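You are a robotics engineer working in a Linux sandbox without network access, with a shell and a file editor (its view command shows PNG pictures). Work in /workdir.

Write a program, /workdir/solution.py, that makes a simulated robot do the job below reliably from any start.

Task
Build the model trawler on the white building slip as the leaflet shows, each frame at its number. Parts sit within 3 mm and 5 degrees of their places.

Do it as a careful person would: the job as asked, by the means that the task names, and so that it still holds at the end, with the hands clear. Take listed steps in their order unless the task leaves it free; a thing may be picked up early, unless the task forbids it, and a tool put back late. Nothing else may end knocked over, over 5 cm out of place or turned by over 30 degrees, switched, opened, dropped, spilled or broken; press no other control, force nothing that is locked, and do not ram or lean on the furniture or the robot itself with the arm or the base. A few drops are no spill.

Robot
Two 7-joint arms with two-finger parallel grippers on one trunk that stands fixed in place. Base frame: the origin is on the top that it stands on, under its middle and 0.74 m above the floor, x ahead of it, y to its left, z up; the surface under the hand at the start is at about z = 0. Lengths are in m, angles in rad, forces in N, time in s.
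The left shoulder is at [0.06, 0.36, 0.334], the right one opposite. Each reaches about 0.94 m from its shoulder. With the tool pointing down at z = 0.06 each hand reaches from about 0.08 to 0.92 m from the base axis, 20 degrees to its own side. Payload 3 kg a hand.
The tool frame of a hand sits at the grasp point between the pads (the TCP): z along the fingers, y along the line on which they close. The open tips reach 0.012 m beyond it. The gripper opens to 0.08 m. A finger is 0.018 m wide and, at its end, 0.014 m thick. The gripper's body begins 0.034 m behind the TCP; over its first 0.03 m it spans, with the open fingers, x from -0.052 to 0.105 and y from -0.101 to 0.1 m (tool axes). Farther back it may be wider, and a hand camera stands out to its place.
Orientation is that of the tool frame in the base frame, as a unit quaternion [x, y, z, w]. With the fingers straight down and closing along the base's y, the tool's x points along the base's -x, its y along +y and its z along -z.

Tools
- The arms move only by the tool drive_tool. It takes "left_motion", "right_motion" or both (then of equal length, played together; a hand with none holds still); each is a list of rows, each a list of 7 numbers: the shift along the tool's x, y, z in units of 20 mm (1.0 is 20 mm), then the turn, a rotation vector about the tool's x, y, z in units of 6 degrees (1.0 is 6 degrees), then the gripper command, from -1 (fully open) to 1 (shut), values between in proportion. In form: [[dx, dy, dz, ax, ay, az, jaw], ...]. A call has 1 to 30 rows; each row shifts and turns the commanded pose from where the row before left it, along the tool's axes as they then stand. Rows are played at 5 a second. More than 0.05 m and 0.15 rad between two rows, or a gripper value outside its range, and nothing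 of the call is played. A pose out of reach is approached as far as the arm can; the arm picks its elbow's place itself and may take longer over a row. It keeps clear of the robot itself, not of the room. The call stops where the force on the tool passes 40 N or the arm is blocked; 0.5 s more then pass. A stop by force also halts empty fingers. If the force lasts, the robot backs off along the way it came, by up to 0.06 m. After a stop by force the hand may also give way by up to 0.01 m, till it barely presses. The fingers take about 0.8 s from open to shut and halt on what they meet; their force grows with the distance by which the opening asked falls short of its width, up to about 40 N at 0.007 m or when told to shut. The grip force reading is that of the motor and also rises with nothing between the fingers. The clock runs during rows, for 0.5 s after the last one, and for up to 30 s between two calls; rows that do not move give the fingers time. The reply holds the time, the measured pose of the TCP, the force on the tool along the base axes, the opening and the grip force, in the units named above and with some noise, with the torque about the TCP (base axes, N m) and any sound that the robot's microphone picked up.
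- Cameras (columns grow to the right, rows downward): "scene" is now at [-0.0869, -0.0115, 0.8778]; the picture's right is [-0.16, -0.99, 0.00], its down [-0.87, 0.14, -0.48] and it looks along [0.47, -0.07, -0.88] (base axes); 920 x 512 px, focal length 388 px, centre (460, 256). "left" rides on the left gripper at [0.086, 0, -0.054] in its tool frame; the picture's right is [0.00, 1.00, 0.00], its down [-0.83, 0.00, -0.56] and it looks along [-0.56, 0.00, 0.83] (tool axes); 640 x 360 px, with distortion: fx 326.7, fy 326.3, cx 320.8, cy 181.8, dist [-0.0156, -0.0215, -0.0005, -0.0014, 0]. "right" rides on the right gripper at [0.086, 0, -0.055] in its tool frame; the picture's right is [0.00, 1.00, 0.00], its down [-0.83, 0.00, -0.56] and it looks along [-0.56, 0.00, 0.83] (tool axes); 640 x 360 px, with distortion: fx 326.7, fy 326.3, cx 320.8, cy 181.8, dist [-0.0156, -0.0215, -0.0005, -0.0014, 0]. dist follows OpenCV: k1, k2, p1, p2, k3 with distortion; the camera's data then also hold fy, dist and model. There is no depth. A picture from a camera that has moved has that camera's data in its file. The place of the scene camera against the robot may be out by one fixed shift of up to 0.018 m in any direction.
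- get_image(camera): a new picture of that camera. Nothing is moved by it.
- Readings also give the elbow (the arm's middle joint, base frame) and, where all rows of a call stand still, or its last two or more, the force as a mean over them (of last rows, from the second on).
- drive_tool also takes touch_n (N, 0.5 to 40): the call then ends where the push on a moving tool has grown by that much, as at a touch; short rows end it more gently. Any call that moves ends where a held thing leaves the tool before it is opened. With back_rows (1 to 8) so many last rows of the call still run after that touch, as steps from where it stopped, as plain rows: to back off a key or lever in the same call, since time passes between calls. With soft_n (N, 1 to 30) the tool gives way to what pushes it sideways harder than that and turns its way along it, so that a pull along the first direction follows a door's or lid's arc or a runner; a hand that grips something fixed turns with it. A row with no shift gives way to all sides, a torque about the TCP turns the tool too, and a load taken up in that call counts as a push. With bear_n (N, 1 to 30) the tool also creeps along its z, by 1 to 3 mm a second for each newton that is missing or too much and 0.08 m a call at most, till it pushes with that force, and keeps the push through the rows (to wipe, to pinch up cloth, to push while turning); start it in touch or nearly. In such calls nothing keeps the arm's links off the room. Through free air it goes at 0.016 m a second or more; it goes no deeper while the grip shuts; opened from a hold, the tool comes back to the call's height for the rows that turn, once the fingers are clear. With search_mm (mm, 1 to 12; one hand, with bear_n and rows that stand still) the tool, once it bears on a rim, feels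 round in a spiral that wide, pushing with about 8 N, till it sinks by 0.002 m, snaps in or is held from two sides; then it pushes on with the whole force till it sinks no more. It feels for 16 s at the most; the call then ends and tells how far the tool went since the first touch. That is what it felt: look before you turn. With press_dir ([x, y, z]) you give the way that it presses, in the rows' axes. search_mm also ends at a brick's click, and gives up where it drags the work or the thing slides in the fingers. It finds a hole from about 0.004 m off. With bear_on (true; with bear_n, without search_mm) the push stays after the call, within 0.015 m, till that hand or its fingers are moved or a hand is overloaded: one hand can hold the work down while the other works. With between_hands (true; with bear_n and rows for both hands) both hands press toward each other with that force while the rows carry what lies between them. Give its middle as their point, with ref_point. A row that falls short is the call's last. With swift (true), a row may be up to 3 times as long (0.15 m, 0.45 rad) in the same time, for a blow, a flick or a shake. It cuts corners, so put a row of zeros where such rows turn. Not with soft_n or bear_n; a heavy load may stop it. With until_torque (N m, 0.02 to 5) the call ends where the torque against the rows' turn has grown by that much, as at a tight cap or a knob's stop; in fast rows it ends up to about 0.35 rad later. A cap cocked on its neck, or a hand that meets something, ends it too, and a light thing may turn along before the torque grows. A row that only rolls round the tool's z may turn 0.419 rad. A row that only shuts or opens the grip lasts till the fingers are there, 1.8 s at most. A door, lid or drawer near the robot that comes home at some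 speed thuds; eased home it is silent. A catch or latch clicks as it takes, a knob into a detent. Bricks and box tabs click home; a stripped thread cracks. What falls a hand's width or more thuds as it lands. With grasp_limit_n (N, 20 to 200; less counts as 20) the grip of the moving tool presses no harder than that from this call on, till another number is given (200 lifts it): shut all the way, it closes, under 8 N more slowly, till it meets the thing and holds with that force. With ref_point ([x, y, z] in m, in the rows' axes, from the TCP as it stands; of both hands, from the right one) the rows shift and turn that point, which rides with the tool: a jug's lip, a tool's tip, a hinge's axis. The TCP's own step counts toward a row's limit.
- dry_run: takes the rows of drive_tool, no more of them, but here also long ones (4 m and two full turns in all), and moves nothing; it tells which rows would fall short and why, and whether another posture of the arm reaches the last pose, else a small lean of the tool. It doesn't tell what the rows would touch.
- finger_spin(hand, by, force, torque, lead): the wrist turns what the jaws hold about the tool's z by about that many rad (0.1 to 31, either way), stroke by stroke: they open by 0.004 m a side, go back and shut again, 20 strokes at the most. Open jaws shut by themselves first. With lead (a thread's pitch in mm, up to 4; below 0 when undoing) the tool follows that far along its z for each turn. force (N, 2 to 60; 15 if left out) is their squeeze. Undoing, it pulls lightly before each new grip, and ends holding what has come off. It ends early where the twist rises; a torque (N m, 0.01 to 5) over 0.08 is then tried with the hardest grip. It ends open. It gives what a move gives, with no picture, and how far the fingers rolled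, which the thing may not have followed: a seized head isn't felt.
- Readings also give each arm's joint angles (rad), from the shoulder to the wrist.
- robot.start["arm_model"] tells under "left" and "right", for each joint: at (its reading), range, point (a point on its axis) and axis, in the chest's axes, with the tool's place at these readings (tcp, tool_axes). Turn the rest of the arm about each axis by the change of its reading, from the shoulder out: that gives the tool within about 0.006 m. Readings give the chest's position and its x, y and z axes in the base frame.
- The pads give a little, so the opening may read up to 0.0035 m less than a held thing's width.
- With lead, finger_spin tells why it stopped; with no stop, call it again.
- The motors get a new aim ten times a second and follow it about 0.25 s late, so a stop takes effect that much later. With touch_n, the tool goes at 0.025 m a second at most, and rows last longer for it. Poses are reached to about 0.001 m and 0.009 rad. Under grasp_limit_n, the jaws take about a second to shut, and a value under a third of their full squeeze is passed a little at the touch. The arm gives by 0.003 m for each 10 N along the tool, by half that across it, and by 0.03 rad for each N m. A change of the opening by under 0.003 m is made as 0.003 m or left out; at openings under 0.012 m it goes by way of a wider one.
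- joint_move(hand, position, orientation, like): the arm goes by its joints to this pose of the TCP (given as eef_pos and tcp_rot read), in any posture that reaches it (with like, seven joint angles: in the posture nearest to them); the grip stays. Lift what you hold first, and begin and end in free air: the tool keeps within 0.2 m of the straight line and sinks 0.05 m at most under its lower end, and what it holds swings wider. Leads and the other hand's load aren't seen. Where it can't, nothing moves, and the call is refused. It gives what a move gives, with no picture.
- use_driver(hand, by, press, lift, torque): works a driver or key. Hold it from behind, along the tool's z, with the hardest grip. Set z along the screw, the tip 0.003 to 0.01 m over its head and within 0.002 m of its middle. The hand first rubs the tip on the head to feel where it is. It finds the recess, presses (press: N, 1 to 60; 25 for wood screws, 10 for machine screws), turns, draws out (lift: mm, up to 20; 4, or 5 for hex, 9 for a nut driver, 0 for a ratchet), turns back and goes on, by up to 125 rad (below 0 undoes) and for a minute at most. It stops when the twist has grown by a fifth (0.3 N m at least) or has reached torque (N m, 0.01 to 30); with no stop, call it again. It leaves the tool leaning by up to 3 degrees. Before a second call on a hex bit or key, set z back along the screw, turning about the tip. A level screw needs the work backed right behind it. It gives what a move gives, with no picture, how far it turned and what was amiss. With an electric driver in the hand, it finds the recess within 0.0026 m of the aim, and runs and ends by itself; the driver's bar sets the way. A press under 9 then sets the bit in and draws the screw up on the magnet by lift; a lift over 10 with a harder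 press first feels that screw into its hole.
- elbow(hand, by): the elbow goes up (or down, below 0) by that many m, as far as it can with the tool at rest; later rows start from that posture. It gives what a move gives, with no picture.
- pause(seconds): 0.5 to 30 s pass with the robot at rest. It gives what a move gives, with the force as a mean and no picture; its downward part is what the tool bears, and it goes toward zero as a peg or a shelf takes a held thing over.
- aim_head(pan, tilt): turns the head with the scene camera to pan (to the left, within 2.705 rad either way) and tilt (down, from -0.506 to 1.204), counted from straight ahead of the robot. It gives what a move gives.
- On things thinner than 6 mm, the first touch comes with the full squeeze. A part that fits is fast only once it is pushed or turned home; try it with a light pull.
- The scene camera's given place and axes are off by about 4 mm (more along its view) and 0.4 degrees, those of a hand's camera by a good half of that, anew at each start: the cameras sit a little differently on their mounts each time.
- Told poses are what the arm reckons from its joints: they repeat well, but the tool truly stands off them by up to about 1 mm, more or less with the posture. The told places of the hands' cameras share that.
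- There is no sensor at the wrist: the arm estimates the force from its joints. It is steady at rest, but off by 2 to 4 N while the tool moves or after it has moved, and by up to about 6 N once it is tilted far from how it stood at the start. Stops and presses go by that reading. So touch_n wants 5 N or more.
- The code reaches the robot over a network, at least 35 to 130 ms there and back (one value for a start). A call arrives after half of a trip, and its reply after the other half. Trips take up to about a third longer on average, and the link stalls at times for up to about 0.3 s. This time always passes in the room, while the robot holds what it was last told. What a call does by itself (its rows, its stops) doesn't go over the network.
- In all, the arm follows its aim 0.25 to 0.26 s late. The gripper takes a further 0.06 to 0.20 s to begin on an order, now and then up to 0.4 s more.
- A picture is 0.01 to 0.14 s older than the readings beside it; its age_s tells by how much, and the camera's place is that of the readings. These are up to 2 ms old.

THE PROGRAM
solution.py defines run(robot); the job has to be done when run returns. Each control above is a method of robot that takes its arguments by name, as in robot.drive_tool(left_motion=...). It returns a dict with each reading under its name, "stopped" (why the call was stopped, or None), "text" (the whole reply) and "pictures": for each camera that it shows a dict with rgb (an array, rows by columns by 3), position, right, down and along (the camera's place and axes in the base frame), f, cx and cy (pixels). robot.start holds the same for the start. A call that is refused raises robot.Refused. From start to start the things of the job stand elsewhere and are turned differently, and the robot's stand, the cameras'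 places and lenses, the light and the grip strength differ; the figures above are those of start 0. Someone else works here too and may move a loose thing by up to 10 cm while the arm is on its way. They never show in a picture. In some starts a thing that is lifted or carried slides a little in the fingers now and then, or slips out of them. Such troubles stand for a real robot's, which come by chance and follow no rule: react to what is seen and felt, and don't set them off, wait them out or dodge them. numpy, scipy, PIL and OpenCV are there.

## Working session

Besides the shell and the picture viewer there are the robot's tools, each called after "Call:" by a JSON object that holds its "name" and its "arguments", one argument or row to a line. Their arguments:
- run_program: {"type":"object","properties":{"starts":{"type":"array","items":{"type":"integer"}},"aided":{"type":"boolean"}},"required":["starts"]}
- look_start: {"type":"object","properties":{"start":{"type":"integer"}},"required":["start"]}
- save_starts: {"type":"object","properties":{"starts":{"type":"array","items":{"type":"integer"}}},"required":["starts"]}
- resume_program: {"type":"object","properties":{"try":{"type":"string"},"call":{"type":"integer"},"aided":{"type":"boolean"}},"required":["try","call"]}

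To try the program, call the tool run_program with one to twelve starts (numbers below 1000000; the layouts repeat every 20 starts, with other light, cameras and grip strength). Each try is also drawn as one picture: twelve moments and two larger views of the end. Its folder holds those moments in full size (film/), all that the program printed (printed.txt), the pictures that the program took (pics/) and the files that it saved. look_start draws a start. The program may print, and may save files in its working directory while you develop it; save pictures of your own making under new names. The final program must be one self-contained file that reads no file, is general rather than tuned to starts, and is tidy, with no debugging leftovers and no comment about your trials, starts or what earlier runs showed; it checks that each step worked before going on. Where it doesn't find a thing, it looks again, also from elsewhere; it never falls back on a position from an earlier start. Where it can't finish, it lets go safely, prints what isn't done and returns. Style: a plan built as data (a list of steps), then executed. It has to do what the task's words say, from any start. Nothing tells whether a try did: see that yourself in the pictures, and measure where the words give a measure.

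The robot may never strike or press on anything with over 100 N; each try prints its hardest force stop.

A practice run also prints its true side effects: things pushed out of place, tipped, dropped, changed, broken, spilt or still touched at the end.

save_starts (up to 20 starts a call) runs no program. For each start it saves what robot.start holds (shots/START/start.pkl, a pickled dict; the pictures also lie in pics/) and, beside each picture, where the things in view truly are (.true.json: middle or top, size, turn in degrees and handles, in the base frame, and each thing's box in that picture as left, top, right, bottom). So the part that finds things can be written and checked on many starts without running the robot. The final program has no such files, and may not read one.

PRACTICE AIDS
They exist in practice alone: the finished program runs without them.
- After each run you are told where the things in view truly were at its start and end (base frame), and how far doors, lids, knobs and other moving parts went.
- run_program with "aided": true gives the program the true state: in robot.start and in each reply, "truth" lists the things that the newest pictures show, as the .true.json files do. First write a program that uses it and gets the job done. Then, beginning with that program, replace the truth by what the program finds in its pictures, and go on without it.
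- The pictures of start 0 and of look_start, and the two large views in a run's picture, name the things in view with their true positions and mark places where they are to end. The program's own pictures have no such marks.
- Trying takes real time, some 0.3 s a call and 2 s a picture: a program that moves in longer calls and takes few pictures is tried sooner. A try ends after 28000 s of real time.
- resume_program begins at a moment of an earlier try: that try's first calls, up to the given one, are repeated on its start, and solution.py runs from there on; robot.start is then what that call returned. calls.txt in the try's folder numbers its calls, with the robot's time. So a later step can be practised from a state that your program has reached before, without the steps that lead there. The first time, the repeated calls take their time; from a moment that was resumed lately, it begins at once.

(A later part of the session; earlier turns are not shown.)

```bash
cd /workdir; ls; ls dev dev/src; wc -l dev/src/*.py; ls runs | tail -20
```

```text
dev
m_scene.png
pics
runs
shots
solution.py
start0
v1.png
v2.png
dev:
a.png
a1.py
a2.py
a3.py
a4.py
a5.py
b.png
b1.py
b2.py
b3.py
build.sh
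c.png
c1.py
c2.py
c3.py
c4.py
cal_004_start0.pk
cal_006_start3.pk
cal_007_start1.pk
cal_009_start13.pk
cal_009_start15.pk
cal_009_start2.pk
cal_009_start5.pk
cal_009_start7.pk
cal_009_start9.pk
debug.py
drop.py
dv.py
e1.py
e2.py
e3.py
e4.py
e5.py
e6.py
e7.py
e8.py
ed.py
fake.py
kin0.py
lg.py
m1.py
m2.py
mkres.py
mkx.sh
mlib.py
mont.py
o1
obs.pkl
q.py
sl.sh
src
src_old1
src_old2
src_old3
src_old4
src_old5
t1.py
t2.py
t3.py
t4.py
t5.py
tints.pk
tr.py
u1.py
u10.py
u11.py
u12.py
u13.py
u2.py
u3.py
u4.py
u5.py
u6.py
u7.py
u8.py
u9.py
vis0.py
w1.py
w2.py
w3.py
w4.py
w5.py
wh3.pk
x1.py
xlib.py
y1.py
y2.py
y3.py
y4.py
y5.py
z1.py

dev/src:
00_head.py
10_shapes.py
20_vision.py
30_search.py
40_arm.py
50_hand.py
60_parts.py
70_site.py
75_choice.py
80_work.py
90_plan.py
   111 dev/src/00_head.py
   312 dev/src/10_shapes.py
   322 dev/src/20_vision.py
   181 dev/src/30_search.py
    64 dev/src/40_arm.py
   273 dev/src/50_hand.py
   196 dev/src/60_parts.py
   274 dev/src/70_site.py
   250 dev/src/75_choice.py
   312 dev/src/80_work.py
    51 dev/src/90_plan.py
  2346 total
028_start1018
028_start1019
029_start1007
030_start1007
031_start1011
031_start1019
032_start1011
032_start1019
033_start1007
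033_start1011
033_start1014
033_start1019
033_start205
033_start208
033_start210
033_start212
033_start213
033_start215
033_start216
033_start217
```

```bash
cd /workdir/dev/src; cat 00_head.py 40_arm.py 50_hand.py
```

```text
"""Builds the model trawler on its slip with two arms and their hand cameras.

Lengths are in mm, angles in degrees unless said otherwise, poses are 4x4
matrices. Boat axes: x to the bow, y to port, z up from the top of the slip.
"""
import itertools
import math
from contextlib import suppress
from dataclasses import dataclass, field, replace
from functools import cached_property

import cv2
import numpy as np
from scipy.ndimage import gaussian_filter1d, maximum_filter1d
from scipy.spatial.distance import cdist
from scipy.spatial.transform import Rotation

RNG = np.random.default_rng(0)
EX, EY, EZ = np.eye(3)
DOWN = np.diag([-1.0, 1.0, -1.0])


class Trouble(Exception):
    """Something did not work; the step may be tried again."""


class Blocked(Trouble):
    """A step cannot be done now; other steps may clear its way."""


# ---------------------------------------------------------------- geometry

def pose(p=(0, 0, 0), R=np.eye(3)):
    T = np.eye(4)
    T[:3, :3], T[:3, 3] = R, p
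    return T


def poses(p, R):
    T = np.tile(np.eye(4), (len(p), 1, 1))
    T[:, :3, :3], T[:, :3, 3] = R, p
    return T


def rot(axis, angle):
    return Rotation.from_rotvec(np.asarray(axis, float) * math.radians(angle)).as_matrix()


def rotvec(R):
    return np.degrees(Rotation.from_matrix(R).as_rotvec())


def from_rotvec(v):
    return Rotation.from_rotvec(np.radians(v)).as_matrix()


def inv(T):
    return pose(-T[:3, :3].T @ T[:3, 3], T[:3, :3].T)


def apply(T, points):
    return np.asarray(points, float) @ T[:3, :3].T + T[:3, 3]


def apply_each(many, points):
    return points @ many[:, :3, :3].transpose(0, 2, 1) + many[:, None, :3, 3]


def shifted(T, by):
    T = T.copy()
    T[..., :3, 3] += by
    return T


def turned(T, R, about):
    return pose(about, R) @ pose(-about) @ T


def turn_onto(a, b):
    """The least rotation that takes one direction into another."""
    return Rotation.align_vectors([b], [a])[0].as_matrix()


def wrap(angle):
    return (angle + 180) % 360 - 180


def nudge(x):
    """The pose for three shifts and a rotation vector."""
    return pose(x[:3], from_rotvec(x[3:]))


def gap(A, B):
    """Distance and angle between two poses."""
    return np.linalg.norm(A[:3, 3] - B[:3, 3]), np.linalg.norm(rotvec(A[:3, :3] @ B[:3, :3].T))


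def unit(v):
    return v / (np.linalg.norm(v, axis=-1, keepdims=True) + 1e-12)


def cheapest(costs, count=1):
    """The indices of the lowest finite costs."""
    return [np.unravel_index(i, costs.shape) for i in np.argsort(costs, axis=None)[:count] if costs.flat[i] < np.inf]


def tool_down(yaw, pitch=0.0):
    """Tool axes; at yaw 0 the camera is on the robot's side, and pitch raises it."""
    return rot(EZ, yaw) @ rot(EY, pitch) @ DOWN


# -------------------------------------------------------------- kinematics

def turns(axes, angles):
    return Rotation.from_rotvec(axes * angles[:, None]).as_matrix()


class Arm:
    """The joint model of one arm. Joint angles are in rad; its methods work on many postures at once."""

    EASY = np.array([0, 0.3, 0, 2.1, 0, 0.75, 0])

    def __init__(self, model, chest):
        self.zero = np.array(model["at"])
        self.low, self.high = np.array(model["range"]).T + [[0.05], [-0.05]]
        self.low[3] = 0.75  # keeps the elbow from stretching out
        self.axes = unit(np.array(model["axis"]) @ chest[:3, :3].T)
        self.points = apply(chest, np.array(model["point"]) * 1000)
        tool_axes = Rotation.from_matrix(np.array(model["tool_axes"]).T).as_matrix()
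        self.tool = chest @ pose(np.array(model["tcp"]) * 1000, tool_axes)
        self.shoulder = self.points[1]

    def forward(self, q):
        """Tool poses, joint axes and joint places."""
        R, t = np.tile(np.eye(3), (len(q), 1, 1)), np.zeros((len(q), 3))
        axes, points = [], []
        for i in range(7):
            axes.append(R @ self.axes[i])
            points.append(R @ self.points[i] + t)
            turn = turns(axes[i], q[:, i] - self.zero[i])
            R, t = turn @ R, np.einsum("nij,nj->ni", turn, t - points[i]) + points[i]
        return poses(t, R) @ self.tool, np.stack(axes, 1), np.stack(points, 1)

    def _seed(self, goals):
        q = np.tile(self.EASY, (len(goals), 1))
        wrist = goals[:, :3, 3] - 210 * goals[:, :3, 2] - self.shoulder
        q[:, 0] = np.arctan2(wrist[:, 1], wrist[:, 0]) * self.axes[0, 2]
        tool, axes, _ = self.forward(q)
        turn = Rotation.from_matrix(goals[:, :3, :3] @ tool[:, :3, :3].transpose(0, 2, 1)).as_quat()
        twist = 2 * np.arctan2((turn[:, :3] * axes[:, 6]).sum(1), turn[:, 3])
        middle = (self.low[6] + self.high[6]) / 2
        q[:, 6] = (twist - middle + math.pi) % (2 * math.pi) - math.pi + middle
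        return q

    def solve(self, goals, seeds=None):
        """Postures for tool poses and their strain, which is infinite where a pose is not reached."""
        goals = np.reshape(goals, (-1, 4, 4))
        q = self._seed(goals) if seeds is None else np.reshape(seeds, (-1, 7)).copy()
        ease = np.array([0, 0, 20, 0, 4, 0, 0])
        for _ in range(25):
            tool, axes, points = self.forward(q)
            turn = Rotation.from_matrix(goals[:, :3, :3] @ tool[:, :3, :3].transpose(0, 2, 1)).as_rotvec()
            error = np.c_[goals[:, :3, 3] - tool[:, :3, 3], 300 * turn]
            J = np.concatenate([np.cross(axes, tool[:, None, :3, 3] - points), 300 * axes], 2)
            excess = q - np.clip(q, self.low, self.high)
            stiffness = 30 + ease + 1e6 * (excess != 0)
            step = np.linalg.solve(J @ J.transpose(0, 2, 1) + stiffness[:, None] * np.eye(7),
                                   J @ error[..., None] - (ease * q + 1e6 * excess)[..., None])[..., 0]
            q += step / np.maximum(1, np.abs(step).max(1, keepdims=True) / 0.35)
        tight = np.maximum(0, 1 - np.minimum(q - self.low, self.high - q) / 0.2)
        strain = q[:, 2] ** 2 + 0.2 * q[:, 4] ** 2 + (tight ** 2).sum(1) + np.maximum(1.9 - q[:, 3], 0)
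        reached = (np.linalg.norm(error, axis=1) < 1.5) & (np.abs(excess).max(1) < 0.01)
        return q, np.where(reached, strain, np.inf)


# ------------------------------------------------------------------ motion

def shell(xs, ys, zs, pitch):
    """Points on a box (tool axes): all over its end at zs[0], and rings at the other levels."""
    x, y = np.meshgrid(*(np.linspace(a, b, 1 + math.ceil((b - a) / pitch)) for a, b in (xs, ys)))
    rim = np.isin(x, xs) | np.isin(y, ys)
    return np.vstack([np.c_[x[m], y[m], np.full(m.sum(), z)] for z, m in zip(zs, [rim | True] + [rim] * len(zs))])


TIP = 12.5
FINGER_BOXES = [((-9, 9), (0, 14), (TIP, 6, 0, -7), 4), ((-10, 10), (1, 19), (-8, -19), 5),
                ((-11, 11), (1, 27), (-20, -34), 5)]
BODY_BOXES = [((-22, 22), (-102, 102), (-34, -49), 11), ((-31, 31), (-102, 102), (-50, -75, -100), 13),
              ((-52, -30), (-17, 17), (-44, -83), 11), ((72, 108), (-14, 14), (-48, -82), 10),
              ((30, 72), (-14, 14), (-55, -82), 10), ((-45, 45), (-45, 45), (-110, -155, -200), 23)]
FINGER_POINTS, BODY_POINTS = (np.vstack([shell(*box) for box in boxes]) for boxes in (FINGER_BOXES, BODY_BOXES))
BODY = blocks(*[(*xs, *ys, min(zs), max(zs)) for xs, ys, zs, _ in BODY_BOXES], paint=None)
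WRIST_HEAD = np.array([(0, 0, -230.0)])     # the middle of the housing behind the last joint
LENS_PLACE, LENS_AXIS = np.array([86, 0, -54]), unit(np.array([-0.56, 0, 0.83]))
WIDE_OPEN = 80.0
HEADROOM = 18.0     # kept under the hand and its load before they travel


def finger_points(opening):
    one = FINGER_POINTS + opening / 2 * EY
    return np.vstack([one, one * (1, -1, 1)])


def gripper_points(opening):
    return np.vstack([BODY_POINTS, finger_points(min(opening, WIDE_OPEN))[::2]])


def room_by_gripper(points, opening):
    """How far each set of points (tool axes) stays from the gripper."""
    folded = np.stack([points[..., 0], np.abs(points[..., 1]) - opening / 2, points[..., 2]], -1)
    rooms = []
    for boxes, places in ((BODY_BOXES, points), (FINGER_BOXES, folded)):
        for box in boxes:
            low, high = np.array([(min(span), max(span)) for span in box[:3]]).T
            rooms.append(np.maximum(low - places, places - high).max(-1).min(-1))
    return np.min(rooms, axis=0)


class Relief(Lens):
    """The heights of the known things, one pixel a mm, and the bounds of the free room."""

    FAR = 1e6

    def __init__(self, things, bounds=None, floor=0.0):
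        super().__init__(pose((400, 0, self.FAR), np.diag([1.0, -1, -1])), (self.FAR,) * 2, (500, 850), (1000, 1700))
        nearness = self.render(things)[0]
        self.grown = {0: np.maximum(self.FAR - 1 / np.maximum(nearness, 1e-9), floor)}
        self.bounds = bounds

    def heights(self, points, margin=0):
        if margin not in self.grown:
            grow = cv2.dilate if margin > 0 else cv2.erode
            self.grown[margin] = grow(self.grown[0], np.ones((2 * abs(margin) + 1,) * 2, np.uint8))
        return self.grown[margin][self.index((points[..., :2] - self.told[:2, 3]) * (1, -1) + self.centre)]

    def room(self, points, margin=0):
        """How far each set of points could sink before it meets something that is within the margin sideways."""
        return (points[..., 2] - self.heights(points, margin)).min(-1)

    def room_aside(self, points):
        low, high = self.bounds
        return np.minimum(points[..., :2] - low, high - points[..., :2]).min((-1, -2))

    def room_for_arm(self, tools, joints):
        """The distances of gripper, wrist and elbow from the bounds, the things and the robot's own feet.

        What hangs above the work is never seen, so the arm may only rise high close to the robot.
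        """
        body, elbow = apply_each(tools, BODY_POINTS[::3]), joints[:, 3:4]
        wrist = np.hstack([joints[:, 5:], apply_each(tools, WRIST_HEAD)])
        overhead = np.maximum(665 - wrist[..., 2], 430 - wrist[..., 0]).min(1)
        feet = np.linalg.norm(np.abs(body[..., :2]) - np.abs(joints[:, :1, :2]), axis=2)
        feet = (feet - np.interp(body[..., 2], (130, 190, 260), (76, 88, 120))).min(1)
        return np.array([self.room_aside(body), self.room_aside(elbow) - 85, self.room_aside(wrist) - 60,
                         self.room(wrist, 50) - 70, overhead, feet])


class Rig:
    """The robot with its latest readings."""

    def __init__(self, robot):
        self.robot, self.readings = robot, robot.start
        self.hands = [Hand(self, "left", 1), Hand(self, "right", -1)]

    def call(self, control, **arguments):
        try:
            self.readings = getattr(self.robot, control)(**arguments)
        except self.robot.Refused as refusal:
            raise Trouble(f"{control} was refused: {refusal}") from refusal
        return self.readings["stopped"]


class Hand:
    def __init__(self, rig, name, side):
        self.rig, self.name, self.side = rig, name, side
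        start = rig.readings
        chest = pose(np.array(start["chest position"]) * 1000, np.array(start["chest axes"]).T)
        self.arm, self.camera = Arm(start["arm_model"][name], chest), Camera()
        self.home = pose(self.arm.shoulder + (270, -10 * side, 305), tool_down(-90 * side))
        self.aim, self.asked = self.pose, WIDE_OPEN
        self.load = self.held = self.width = None   # the held part, its pose in tool axes, its thickness

    @property
    def other(self):
        return next(hand for hand in self.rig.hands if hand is not self)

    def reading(self, key):
        return np.array(self.rig.readings[f"{self.name}_{key}"], float)

    @property
    def pose(self):
        return pose(self.reading("eef_pos") * 1000, Rotation.from_quat(self.reading("tcp_rot")).as_matrix())

    @property
    def posture(self):
        return self.reading("joint angles")

    @property
    def opening(self):
        return float(self.reading("width")) * 1000

    @property
    def at_home(self):
        return gap(self.pose, self.home)[0] < 20

    @property
    def points(self):
        """Gripper and load in tool axes, with room for a load that is held off its balance to swing down."""
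        points = [gripper_points(self.opening)]
        if self.load:
            load, up = apply(self.held, self.load.shape.outline), self.pose[2, :3]
            lever = abs(np.cross(apply(self.held, self.load.shape.balance), up)[1])
            points += [load, load[::2] - min(1.5 * lever, 25) * up]
        return np.vstack(points)

    def hold(self, part, held, width):
        self.load, self.held, self.width = part, held, width
        part.pose, part.sure = self.pose @ held, True

    def _arrived(self, goal, stopped, may_stop):
        distance, angle = gap(self.pose, goal)
        short = bool(stopped) or distance > 4 or angle > 3
        self.aim = self.pose if short else goal
        if self.load:
            self.load.pose = self.pose @ self.held
            if self.opening < self.asked + 1.5 or "left the tool" in str(stopped):
                self.load.sure = False
                part, self.load = self.load, None
                raise Trouble(f"the {part.name} slipped out of the fingers")
        if short and not may_stop:
            raise Trouble(f"the {self.name} hand did not arrive: {stopped or 'it fell short'}")
        return not short

    def _drive(self, rows, **feel):
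        rows = [[*map(float, row), 1 - self.asked / 40] for row in rows]
        return self.rig.call("drive_tool", **{f"{self.name}_motion": rows}, **feel)

    def glide(self, *legs, touch=None):
        """Moves in straight legs, each a goal and a pace in mm a row; tells whether it arrived."""
        rows, here = [], self.aim
        for goal, pace in legs:
            shift, turn = goal[:3, 3] - here[:3, 3], rotvec(here[:3, :3].T @ goal[:3, :3])
            count = math.ceil(max(np.linalg.norm(shift) / pace, np.linalg.norm(turn) / min(pace / 2, 6), 1))
            count = min(count, 30 // len(legs))
            rows += [np.r_[shift @ here[:3, :3] @ from_rotvec(turn * i / count) / 20, turn / 6] / count
                     for i in range(count)]
            here = goal
        return self._arrived(here, self._drive(rows, **({"touch_n": touch} if touch else {})), touch)

    def feel_around(self, width, direction):
        """Presses lightly along the direction and spirals till the load sinks; then goes on to the next touch."""
        stopped = self._drive(np.zeros((2, 6)), bear_n=6, search_mm=width,
                              press_dir=(direction @ self.aim[:3, :3]).tolist())
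        self._arrived(self.pose, stopped, True)
        self.glide((shifted(self.aim, -1.5 * direction), 1.5))
        self.glide((shifted(self.aim, 30 * direction), 1.5), touch=5)

    def squeeze(self, width):
        """Shuts the fingers on a thing in small steps, and gives way where they meet something fixed."""
        at_rest = self.reading("contact_force")
        while self.asked > max(width - 12, 0):
            self.grip(self.asked - 3.5 if self.asked > 6.5 else 0)
            push = self.reading("contact_force") - at_rest
            if np.linalg.norm(push) > 6:
                self.glide((shifted(self.aim, 1.2 * unit(push)), 1))

    def grip(self, *openings):
        for self.asked in openings:
            if self._drive(np.zeros((1, 6))):
                self.aim = self.pose

    def _balls(self, postures):
        """Centres and radii of balls that cover forearm, wrist and gripper, with its load or opened wide."""
        tools, axes, joints = self.arm.forward(postures)
        forearm = np.linspace(joints[:, 3], joints[:, 5], 7, axis=1)
        inner_bulge = forearm[:, 3:] - 70 * self.side * axes[:, 5:6]
        large = np.hstack([forearm, inner_bulge, apply_each(tools, WRIST_HEAD)])
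        small = apply_each(tools, (self.points if self.load else gripper_points(WIDE_OPEN))[::5])
        return np.hstack([large, small]), np.r_[np.full(large.shape[1], 60), np.full(small.shape[1], 10)]

    def clearance(self, postures, relief):
        """How much room there is in each posture, one row for each kind of obstacle."""
        tools, _, joints = self.arm.forward(postures)
        rooms = [relief.room(apply_each(tools, self.points), 8), *relief.room_for_arm(tools, joints)]
        if not self.other.at_home:
            (mine, radii), ((yours,), more) = self._balls(postures), self.other._balls(self.other.posture[None])
            rooms.append([(cdist(centres, yours) - radii[:, None] - more).min() for centres in mine])
        return np.array(rooms)

    def _routes(self, start, end):
        """Lists of postures that lead from start to end, the most direct first."""
        yield [end]
        ends = self.arm.forward(np.array([start, end]))[0][:, :3, 3]
        detours = sorted(itertools.product((0, -50, 50, -110, 110), (0, -120, 120), (0, 40, 90, -90, 150, 220)),
                         key=np.linalg.norm)
        for detour, shares in itertools.product(detours, ([0.5], [0.25, 0.75], [0, 0.5, 1])):
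            shares = np.array(shares)[:, None]
            seeds = start + shares * (end - start)
            stops = self.arm.forward(seeds)[0]
            places = ends[0] + shares * (ends[1] - ends[0]) + detour
            outward = (places - self.arm.shoulder) * (1, 1, 0)
            stops[:, :3, 3] = places + unit(outward) * np.maximum(315 - np.linalg.norm(outward, axis=1), 0)[:, None]
            postures, strain = self.arm.solve(stops, seeds)
            if np.isfinite(strain).all():
                yield [*postures, end]

    def rise_clear(self, relief):
        lack = HEADROOM - relief.room(apply(self.pose, self.points), 12)
        if lack > 5:
            self.glide((shifted(self.aim, lack * EZ), 10))

    def travel(self, goal, relief):
        """Goes to the goal by the joints, on a way that is clear of the relief."""
        self.rise_clear(relief)
        start, ((end,), (strain,)) = self.posture, self.arm.solve(goal)
        if not np.isfinite(strain):
            raise Trouble(f"the {self.name} hand cannot reach {goal[:3, 3].round()}")
        wanted = np.minimum(8, self.clearance(np.array([start, end]), relief).min(1) - 2)
        least_lack, way = 7, None
        for route in self._routes(start, end):
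            legs = [np.linspace(a, b, 3 + int(np.abs(b - a).max() / 0.03)) for a, b in zip([start] + route, route)]
            lack = (wanted - self.clearance(np.vstack(legs), relief).min(1)).max()
            if lack < least_lack:
                least_lack, way = lack, legs
            if lack <= 0:
                break
        if not way:
            raise Blocked(f"the {self.name} hand has no clear way")
        for leg in way:
            self._swing(leg, goal if leg is way[-1] else self.arm.forward(leg[-1:])[0][0])

    def _swing(self, postures, goal):
        """Goes through the postures by the joints, or by rows where the robot refuses that."""
        try:
            stopped = self.rig.call("joint_move", hand=self.name, position=(goal[:3, 3] / 1000).tolist(),
                                    orientation=Rotation.from_matrix(goal[:3, :3]).as_quat().tolist(),
                                    like=postures[-1].tolist())
        except Trouble:
            for stop in [*self.arm.forward(postures)[0][8:-1:8], goal]:
                self.glide((stop, 20))
        else:
            self._arrived(goal, stopped, False)

    def snap(self):
        picture = self.rig.robot.get_image(camera=self.name)["pictures"][self.name]
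        return View(picture, self.camera, self.pose, self.opening)
```

```bash
cd /workdir/dev/src; cat 60_parts.py 70_site.py
```

```text
# ------------------------------------------------------------------- parts

@dataclass
class Grasp:
    tool: np.ndarray    # pose of the tool in the part's axes
    width: float
    cost: float
    grounded: bool = False      # the fingertips have to reach right down to what the part lies on
    askew: np.ndarray = None    # the tool's pose before the fingers shut, if the part then has to turn into line

    @property
    def approach(self):
        return self.tool if self.askew is None else self.askew


def pinches(sites, closing, width, tilts, approach=-EZ):
    """Grasps at the sites (place, cost), both ways round and leaning about the closing axis.

    Those cost less that lean little and have the camera over the part.
    """
    grasps = []
    for (place, cost), way, tilt in itertools.product(sites, (1, -1), tilts):
        y, z = way * closing, rot(closing, tilt) @ approach
        x = np.cross(y, z)
        blind = x[:2] @ place[:2] > 9
        grasps.append(Grasp(pose(place, np.c_[x, y, z]), width, cost + abs(tilt) / 25 + 0.5 * blind))
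    return grasps


def all_round(sites, width, tilts):
    """Grasps on something round that stands upright."""
    return [grasp for axis, _ in diameters(width) for grasp in pinches(sites, axis, width, tilts)]


def by_the_tips(sites, closing, width, depth, tilts, down=-EZ):
    """Grasps whose fingertips end `depth` beyond the sites."""
    grasps = []
    for (place, cost), tilt in itertools.product(sites, tilts):
        reach = TIP * math.cos(math.radians(tilt)) + 9 * abs(math.sin(math.radians(tilt)))
        grasps += pinches([(place + (depth - reach) * down, cost)], closing, width, [tilt], down)
    return grasps


def lines(points, *crossings):
    """Lines through a part along which the fingers can shut: a point, a direction and the part's width there."""
    return [(np.array(point, float), axis, width)
            for point in points for axis, width in crossings if width < WIDE_OPEN - 6]


def diameters(width):
    return [(rot(EZ, yaw) @ EY, width) for yaw in range(0, 180, 30)]


# How far the fingertips reach beyond a line, and the cost of that.
DEPTHS = ((0.5, 0.6), (8, 0))
# By what share of its slope a line is taken more level than it lies, and by what angle it is taken from aside.
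SKEWS = ((0.5, 0), (0.75, 0), (1, 0), (0, 18), (0, -18), (0.8, 18), (0.8, -18))


def holds(part, skews=((0, 0),), depths=DEPTHS, tilts=(0, 12, 25, 40, 55)):
    """Grasps from above along the lines of a part, however it lies."""
    grasps, up = [], part.pose[2, :3]
    for (point, axis, width), (share, yaw), (depth, cost) in itertools.product(part.lines, skews, depths):
        slope = math.degrees(math.asin(np.clip(axis @ up, -1, 1)))
        roll, level = -share * slope, unit(np.cross(axis, up))
        if abs(slope + roll) > 50 or abs(roll) > 36 or share and abs(roll) < 4:
            continue
        down = np.cross(axis, level)
        cost += np.linalg.norm(point - part.shape.balance) / 40 + abs(slope + roll) / 30 + math.hypot(roll, yaw) / 10
        reach = depth + width / 2 * math.sin(math.radians(abs(roll)))
        skew = turned(np.eye(4), rot(down, yaw) @ rot(level, roll), point)
        grasps += [replace(grasp, grounded=depth < 1, askew=skew @ grasp.tool)
                   for grasp in by_the_tips([(point, cost)], axis, width, reach, either_way(*tilts), down)]
    return grasps


def either_way(*angles):
    return sorted({sign * angle for angle in angles for sign in (1, -1)}, key=abs)


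@dataclass(eq=False)
class Part(Thing):
    name: str = ""
    seat: np.ndarray = None     # its pose in the boat's axes
    entry: float = 0.0          # how far it slides down into its seat
    grasps: list = None         # those with which it can be seated
    lines: list = None          # where else it can be held, for when it has fallen over
    rests: list = None          # the ways it can lie; the first is upright
    twins: tuple = (0,)         # turns about its own z that leave it the same
    reversible: bool = False    # it is the same upside down
    mix_ups: tuple = ()         # moves that leave it nearly the same
    stand: Shape = None         # what holds it upright in the kit
    perch: float = 0.0          # how high that stand holds it over the board
    onto: Thing = None          # the deck that carries it
    sturdy: bool = False        # it stays put in the fingers while they feel for the seat
    leads: tuple = ()           # poses at which it may have been glimpsed
    tried: tuple = ()           # tool poses, in its own axes, with which it has been reached for
    sure: bool = False          # its pose is known and nothing has happened to it since
    placed: bool = False

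    def off(self, T):
        """How far it lies from a pose, whichever way round."""
        return min(apart(self.shape, self.pose @ pose(R=rot(EZ, angle)), T) for angle in self.twins)

    def is_at(self, T):
        shift = math.dist(apply(self.pose, self.shape.middle), apply(T, self.shape.middle))
        return shift < 2.5 and self.off(T) < 2.5 + self.shape.radius / 40


UPRIGHT = [np.eye(3)] * 2
ON_SIDE, ON_FACE = ([rot(axis, 90), rot(axis, -90)] for axis in (EX, EY))
LEANS, STEEP_LEANS = either_way(0, 8, 16, 26), either_way(0, 10, 20, 32, 45, 58)


def make_keel():
    sites = [((x, 0, -12), abs(x - 8) / 35) for x in (8, -25, 45, -55, 75)]
    return Part(keel_shape(), name="keel", seat=pose((0, 0, SHEER)), entry=10, rests=UPRIGHT + ON_SIDE,
                grasps=pinches(sites, EY, 4, either_way(0, 10, 25, 40)),
                lines=lines([(x, 0, -30) for x in (-112, -90, -50, -28, 10, 50, 70, 110, 128)], (EZ, 60))
                + lines([(x, 0, z) for x in (-128, -50, 10, 70, 130) for z in (-6, -54)], (EY, 4)),
                mix_ups=(pose((20, 0, 0), rot(EZ, 180)),), stand=KEEL_STAND, sturdy=True)


def make_frame(k):
    half, height, power = FRAMES[k]
    sites = [((0, y, z), abs(y) / 20 + abs(z + 5) / 10)
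             for y in either_way(14, 17, 20, 30) for z in (-2, -5) if abs(y) < half - 1]
    parallel = [(0, y, -height / 2) for y in either_way(0, 4, 10, 20, 30) if abs(y / half) ** power < 0.025 * power]
    rim = [(0, y, z) for y, z in mirrored([(6, -5), (half - 5, -5), (half - 8, -height / 2), (8, 7 - height)], 0)]
    return Part(frame_shape(k), name=f"frame {k + 1}", seat=pose((STATIONS[k], 0, SHEER)), entry=height,
                grasps=pinches(sites, EX, 4, either_way(0, 12, 24, 36, 48)),
                lines=lines(parallel, (EZ, height)) + lines(rim, (EX, 4)) + lines([(0, 0, -9)], (EY, 2 * half)),
                rests=UPRIGHT + 2 * ON_FACE + [rot(EY, 180)] + [rot(EY, tilt) @ rot(EX, turn)
                                                                for tilt in (50, -50) for turn in range(0, 360, 90)],
                twins=(0, 180), stand=FRAME_STAND, perch=50 - height, sturdy=True)


def make_stringer(side, y):
    sites = [((x, 0, 0), abs(x) / 12) for x in either_way(0, 4, 36)]
    return Part(stringer_shape(), name=f"{side} stringer", seat=pose((-10, y, SHEER - 5)), entry=10,
                grasps=by_the_tips(sites, EY, 5, 4.5, either_way(0, 10, 18)),
                lines=lines([(x, 0, 0) for x in either_way(0, 25, 45, 75, 102)], (EY, 5), (EZ, 10)),
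                rests=UPRIGHT + ON_SIDE, twins=(0, 180), reversible=True, stand=STRINGER_STAND, perch=5)


DECK_RESTS = 2 * UPRIGHT + [rot(EX, angle) for angle in (45, -45, 85, -85, 140, -140, 180)]


def make_aft_deck():
    funnel = all_round([((FUNNEL, 0, 39), 0.5), ((FUNNEL, 0, 45), 1.2)], 16, LEANS)
    rim = [(x, y, 2) for x, y in mirrored([(-86, 10), (-50, 32), (0, 42), (53, 46), (54, 15)], 1)]
    return Part(aft_deck_shape(), name="aft deck", seat=pose((PLUG, 0, SHEER)), entry=7, rests=DECK_RESTS,
                grasps=pinches([((-4, 0, 19), 0)], EY, 40, LEANS) + funnel,
                lines=lines(rim, (EZ, 4)) + lines([(-4, 0, 14)], (EY, 40)) + lines([(-74, 0, 2)], (EY, 67))
                + lines([(FUNNEL, 0, 34)], *diameters(16)))


def make_fore_deck():
    rim = [(x, y, 2) for x, y in mirrored([(-48, 15), (-48, 47), (0, 40), (50, 25), (95, 4)], 1)]
    return Part(fore_deck_shape(), name="fore deck", seat=pose((HATCH, 0, SHEER)), entry=7, rests=DECK_RESTS,
                grasps=pinches([((6, 0, 19), 0), ((6, 0, 22), 0.3)], EY, 36, LEANS)
                + pinches([((0, 0, 21), 0.3)], EX, 38, LEANS),
                lines=lines(rim, (EZ, 4)) + lines([(0, 0, 15)], (EY, 36)) + lines([(55, 0, 2)], (EY, 66))
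                + lines([(0, y, 15) for y in either_way(0, 10)], (EX, 38))
                + lines([(SOCKET - HATCH, 0, 16)], *diameters(16)))


def make_wheelhouse(deck):
    sites = [((0, 0, 14), 0), ((0, 0, 18), 0.6), ((0, 0, 21.2), 2)]
    sites += [((x, y, 14), 0.8) for x, y in ((8, 0), (-8, 0), (0, 8), (0, -8))]
    return Part(wheelhouse_shape(), name="wheelhouse", seat=pose((PLUG, 0, SHEER + 35)), entry=7,
                grasps=pinches([s for s in sites if not s[0][1]], EY, 40, STEEP_LEANS)
                + pinches([s for s in sites if not s[0][0]], EX, 42, STEEP_LEANS),
                lines=lines([(x, 0, -7) for x in either_way(0, 9)], (EY, 36))
                + lines([(0, y, -7) for y in either_way(0, 9)], (EX, 36)) + lines([(0, 0, 14)], (EY, 40), (EX, 42))
                + lines([(-14, 0, -1), (0, 14, -1), (0, -14, -1)], (EZ, 33)),
                rests=2 * UPRIGHT + [rot(a, t) for a in (EX, EY) for t in (86, -86)] + [rot(EY, 171)],
                mix_ups=tuple(pose(R=rot(EZ, angle)) for angle in (90, 180, 270)), onto=deck)


def make_mast(deck):
    return Part(mast_shape(), name="mast", seat=pose((SOCKET, 0, SHEER + 66)), entry=16, rests=UPRIGHT + ON_SIDE,
                grasps=all_round([((0, 0, -1), 0), ((0, 0, 8), 1.2)], 9, STEEP_LEANS),
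                lines=lines([(0, 0, -36), (0, 0, -26)], *diameters(10))
                + lines([(0, 0, -56), (0, 0, 8)], *diameters(9)),
                twins=tuple(range(0, 360, 30)), stand=MAST_STAND, onto=deck)


def make_kit():
    """The parts by the steps of the leaflet; within a step their order is free."""
    aft_deck, fore_deck = make_aft_deck(), make_fore_deck()
    return [[make_keel()], [make_frame(k) for k in range(len(FRAMES))],
            [make_stringer("port", 21), make_stringer("starboard", -21)], [aft_deck, fore_deck],
            [make_wheelhouse(aft_deck)], [make_mast(fore_deck)]]


# ---------------------------------------------------- knowing where things are

TABLE, BOARD_TOP, SLIP_TOP = 0.0, 10.0, 26.0
LOW_FLIGHT, HIGH_FLIGHT = 55.0, 105.0   # hands travel above the first, or above the second while a part is astray


class Site:
    """The hands, and all that has been seen of the work."""

    def __init__(self, robot):
        self.hands = Rig(robot).hands
        self.board, self.leaflet, self.slip = Thing(board_shape()), Thing(leaflet_shape()), Thing(slip_shape())
        self.kit = make_kit()
        self.parts, self.stands = sum(self.kit, []), []
        self.wheelhouse = next(part for part in self.parts if part.name == "wheelhouse")
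        self.hull = None        # the boat's axes; they lean with the keel in its slot
        self.overshoot = 0.0    # the lean to which the hull was last taken to stand it upright
        self.in_doubt = False   # something went wrong that may have shifted the board

    def things(self, *without):
        known = [self.board, self.leaflet, self.slip] + self.stands + self.parts
        return [thing for thing in known if thing.pose is not None and thing not in without]

    @property
    def built(self):
        return [part for part in self.parts if part.placed]

    @property
    def lean(self):
        return rotvec((inv(self.slip.pose) @ self.hull)[:3, :3])[0]

    @property
    def upright(self):
        return self.hull @ pose(R=rot(EX, -self.lean))

    @property
    def holder(self):
        return next((hand for hand in self.hands if hand.load), None)

    def move_hull(self, hull):
        self.hull = hull
        for part in self.built:
            part.pose = hull @ part.seat

    def note(self, part, T):
        """Keeps where a part was seen, and with its first sighting the stand that it came in."""
        if part.reversible and T[2, 2] < 0:
            T = T @ pose(R=rot(EX, 180))
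        if part.stand and part.pose is None and T[2, 2] > 0.95:
            self.stands.append(Thing(part.stand, T))
        part.pose, part.sure = T, True

    def relief(self, *without, extra=(), floor=TABLE):
        """What the hands have to keep clear of. The free room is taken to end a hand's length beyond the board."""
        bounds = np.array([[-400.0, -520], [720, 520]])
        if self.board.pose is not None:
            corners = apply(self.board.pose, self.board.shape.outline)
            bounds[1] = corners[:, 0].max() + 190, max(corners[:, 1].max() + 220, bounds[1, 1])
            bounds[0, 1] = min(corners[:, 1].min() - 220, bounds[0, 1])
        return Relief(self.things(*without, *(hand.load for hand in self.hands)) + list(extra), bounds, floor)

    def airspace(self, *without):
        return self.relief(*without, floor=LOW_FLIGHT if all(part.sure for part in self.parts) else HIGH_FLIGHT)

    def park(self, hand):
        if not hand.at_home:
            hand.travel(hand.home, self.airspace())

    def travel(self, hand, goal):
        """Moves one hand; the other makes way, unless it holds a part."""
        if not hand.other.load:
            self.park(hand.other)
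        hand.travel(goal, self.airspace())

    def look(self, target, distance, yaws=None, pitch=5, hands=None, ignoring=()):
        """A view of the target from a free place, as near to one of the yaws and to the pitch as can be."""
        relief, sight = self.airspace(), self.relief(*ignoring)
        angles = np.array(list(itertools.product(range(-180, 180, 15), {pitch, 0, 12, 24, 36}, (1, 1.25, 1.6))))
        R = np.array([tool_down(yaw, tilt) for yaw, tilt, _ in angles])
        eyes = target - distance * angles[:, 2:] * (R @ LENS_AXIS)
        goals = poses(eyes - R @ LENS_PLACE, R)
        rays = target + np.linspace(0.12, 1, 40)[:, None] * (eyes - target)[:, None]
        wish = np.abs(angles[:, 1] - pitch) / 20 + 4 * (angles[:, 2] - 1) + 2.5 * (sight.room(rays, 8) < 0)
        if self.holder:
            wish += 5 * (room_by_gripper(apply(inv(self.holder.pose), rays), WIDE_OPEN) < 5)
        if yaws is not None:
            wish += np.abs(wrap(angles[:, :1] - yaws)).min(1) / 15
        hands, costs = hands or self.hands, []
        for hand in hands:
            postures, strain = hand.arm.solve(goals)
            strain[hand.clearance(postures, relief).min(0) < HEADROOM] = np.inf
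            costs.append(wish + strain + np.abs(postures - hand.posture).max(1) / 4 + 1.5 * hand.at_home)
        for h, i in cheapest(np.array(costs), 6):
            with suppress(Blocked):
                self.travel(hands[h], goals[i])
                if not hands[h].load and hands[h].asked < WIDE_OPEN:
                    hands[h].grip(WIDE_OPEN)
                return hands[h].snap()
        raise Trouble(f"no camera gets a view of {np.round(target)}")

    def look_around(self, target, distance, count=2, ignoring=()):
        """Views of the target from several sides."""
        views, yaws = [], None
        for _ in range(count):
            views.append(self.look(target, distance, yaws, ignoring=ignoring))
            used = [math.degrees(math.atan2(-v.hand_pose[0, 1], v.hand_pose[1, 1])) for v in views]
            yaws = [yaw for yaw in range(0, 360, 15) if np.abs(wrap(yaw - np.array(used))).min() > 70] or None
        return views

    def find_slip(self):
        """Finds the slip, the board under it and the leaflet beside it; returns the views."""
        level, views = [np.eye(3)], []
        for y in (0, 200, -200, 400, -400):
            views.append(self.look(np.array([400, y, TABLE]), 380, [0], 14))
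            found = identify(self.slip.shape, views, self.things(self.slip), level, [BOARD_TOP])
            if found and found[0].sound:
                self.slip.pose = found[0].pose
                return views
        raise Trouble("the building slip is nowhere to be seen")

    def find_board_and_leaflet(self, views):
        def off_board(guesses):
            return (np.abs((inv(self.board.pose) @ guesses)[:, :2, 3]) > (360, 160)).any(1)

        for thing, rest, allowed in ((self.board, np.eye(3), anywhere), (self.leaflet, rot(EY, 28), off_board)):
            found = identify(thing.shape, views, self.things(thing), [rest], [TABLE], allowed)
            if not found:
                return
            thing.pose = found[0].pose

    def calibrate(self, hand):
        """Shows the slip to the hand's camera from four sides; returns the views and the slip's pose."""
        target = self.slip.pose[:3, 3] - 15 * EX
        views = [self.look(target, distance, [-hand.side * yaw], pitch, [hand])
                 for yaw, pitch, distance in ((0, 10, 210), (90, 34, 250), (90, 0, 215), (180, 20, 220))]
        slip, support = calibrate(hand.camera, views, self.slip, [])
        if support < 0.6:
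            raise Trouble(f"the {hand.name} camera's views of the slip do not agree")
        return views, slip

    def candidates(self, part, views, near=np.zeros(3), within=np.inf, in_stand=False):
        """Fits of the part to the views, the best first; places in the air or inside other things are left out."""
        scene, ground = self.things(part), self.relief(part, *self.stands)
        rests, floors, perches, hints = part.rests, [TABLE, BOARD_TOP, BOARD_TOP], [BOARD_TOP + part.perch], part.leads
        if in_stand:
            rests, floors = rests[:1], perches
        elif part.pose is not None:
            floors += [SLIP_TOP, SLIP_TOP + SHEER]
            perches += [SLIP_TOP + apply(part.seat, part.shape.outline)[:, 2].min()]
            hints = [part.pose, self.hull @ part.seat] + [s.pose for s in self.stands if s.shape is part.stand]

        def allowed(guesses):
            points = apply_each(guesses, part.shape.dabs[0][::6])
            free = ((points[..., 2] > ground.heights(points) - 4).mean(1) > 0.7) & (ground.room(points, 8) < 28)
            places = guesses[:, :2, 3]
            for hand in self.hands:
                from_foot = places - hand.arm.shoulder[:2]
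                free &= (from_foot[:, 0] > 20) & (np.linalg.norm(from_foot, axis=1) > 115)
            return free & (ground.room_aside(points) > 0) & (np.linalg.norm(places - near[:2], axis=1) < within)

        def worth(f):
            return gain(Thing(part.shape, f.pose), views, scene)

        found = identify(part.shape, views, scene, rests, floors, allowed, hints, perches)
        found = [f for f in found[:3] if worth(f) > 0.2]
        if found and part.mix_ups:
            rivals = [fit_one(part.shape, found[0].pose @ mix_up, views, scene, (2, 2, 0.3, 0.2, 0.2, 1), (6, 3))
                      for mix_up in part.mix_ups]
            found[0] = max(found[0], *rivals, key=worth)
        return found

    def survey(self):
        """Calibrates both cameras and notes where everything stands."""
        views = self.find_slip()
        self.find_board_and_leaflet(views)
        slips = []
        for hand in sorted(self.hands, key=lambda h: h.at_home):
            close_ups, slip = self.calibrate(hand)
            slips.append(slip)
            end = max(apply(self.board.pose, [(300, 0, 10), (-300, 0, 10)]), key=lambda p: p[1] * hand.side)
            views += [close_ups[1]] + [self.look(end, 330, [-hand.side * yaw], 12, [hand]) for yaw in (100, 0)]
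        self.slip.pose = shifted(turned(slips[0], from_rotvec(rotvec((slips[1] @ inv(slips[0]))[:3, :3]) / 2),
                                        slips[0][:3, 3]), (slips[1] - slips[0])[:3, 3] / 2)
        self.move_hull(self.slip.pose)
        self.find_board_and_leaflet(views)
        self.take_stock(views)

    def take_stock(self, views):
        """Notes the parts that the views show clearly; each one found helps to tell the others apart."""
        for part in sorted(self.parts, key=lambda p: ("deck" not in p.name, -p.shape.radius)):
            found = self.candidates(part, views, in_stand=bool(part.stand))
            part.leads = [f.pose for f in found[:2] if f.merit > 0.25]
            if found and found[0].sound and found[0].points >= 100 and found[0].pose[2, 2] > 0.9:
                self.note(part, found[0].pose)

    def examine(self, part, place):
        """Looks for the part closely around a place; tells whether it is there."""
        distance = max(180, 1.6 * part.shape.radius)
        for _ in range(2):
            views = self.look_around(place, distance, ignoring=[part])
            found = self.candidates(part, views, place, 130 + part.shape.radius)
            if not found or found[0].merit < 0.2:
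                return False
            middle = apply(found[0].pose, part.shape.middle)
            if found[0].sound and np.linalg.norm(middle - place) < 0.35 * distance:
                self.note(part, found[0].pose)
                return True
            place = middle
        return False

    def follow_up(self, part, leads):
        """Looks closely at each pose, or at the ground under it, till the part is found."""
        ground = self.relief(part)
        places = [apply(lead, part.shape.middle) for lead in leads]
        return any(self.examine(part, np.r_[p[:2], min(p[2], ground.heights(p, 8) + 30)]) for p in places)

    def locate(self, part):
        """Finds the part where it was last seen, or else anywhere around the board."""
        if self.follow_up(part, part.leads if part.pose is None else [part.pose]):
            return
        last = (self.slip if part.pose is None else part).pose[:3, 3]
        spots = apply(self.board.pose, [(x, y, 0) for x in (-340, 0, 340) for y in (90, -90)])
        for spot in sorted(spots, key=lambda p: np.linalg.norm(p - last)):
            found = self.candidates(part, self.look_around(spot, 330), spot, 330)
            if self.follow_up(part, [f.pose for f in found[:2] if f.merit > 0.25]):
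                return
        raise Trouble(f"the {part.name} is nowhere to be seen")

    def measure_hull(self, views, deck=None):
        """Updates where the hull stands and how it leans, last by one deck if given; tells whether it was seen."""
        slip = fit([self.slip], views, self.things(self.slip), self.slip.pose, (0.7, 0.7, 0.3, 0.05, 0.1, 0.15), (8, 3))
        self.move_hull((slip.pose if slip.sound else self.slip.pose) @ pose(R=rot(EX, self.lean)))
        seen = slip.sound
        for things, spread, reaches in ((self.built, (0.15, 0.6, 0.3, 3.0, 0.1, 0.15), (20, 6, 3)),
                                        ([deck] if deck else [], (0.8, 0.6, 0.2, 0.1, 0.1, 0.3), (6, 3))):
            hull = things and fit(things, views, self.things(*things), self.hull, spread, reaches)
            if hull and hull.sound:
                self.move_hull(hull.pose)
                seen = True
        return seen

    def shift_of(self, base, riders, views):
        """How a level base has shifted with what is fixed on it, if the views clearly show that it has."""
        things = [base] + riders

        def fit_from(start, share):
            moved = [Thing(thing.shape, start @ inv(base.pose) @ thing.pose) for thing in things]
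            return fit(moved, views, self.things(*things), start, np.multiply((6, 6, 0.1, 0, 0, 1.5), share), (20, 6, 3))

        kept, starts = fit_from(base.pose, 0.05), [base.pose]
        if not kept.sound:
            floor = apply(base.pose, base.shape.outline)[:, 2].min()
            found = identify(base.shape, views, self.things(*things), [np.eye(3)], [floor])
            starts += [shifted(f.pose, (base.pose - f.pose)[2, 3] * EZ) for f in found if gap(f.pose, base.pose)[1] < 80]
        seen = max((fit_from(start, 1) for start in starts), key=lambda f: f.support)
        clear = seen.support > max(kept.support + 0.08, 0.42) and apart(self.slip.shape, seen.pose, base.pose) > 4
        return seen.pose @ inv(base.pose) if clear else np.eye(4)

    def follow_board(self, views):
        """Keeps up with the board and the slip, which both lie loose."""
        shift = self.shift_of(self.slip, self.built, views)
        self.slip.pose = shift @ self.slip.pose
        self.move_hull(shift @ self.hull)
        shift = self.shift_of(self.board, self.stands, views)
        for thing in self.things(self.leaflet, self.slip, *self.built, *(hand.load for hand in self.hands)):
            thing.pose = shift @ thing.pose

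    def check_board(self):
        views = self.look_around(self.slip.pose[:3, 3], 260, ignoring=self.built)
        self.follow_board(views)
        self.measure_hull(views)
        self.in_doubt = False
```

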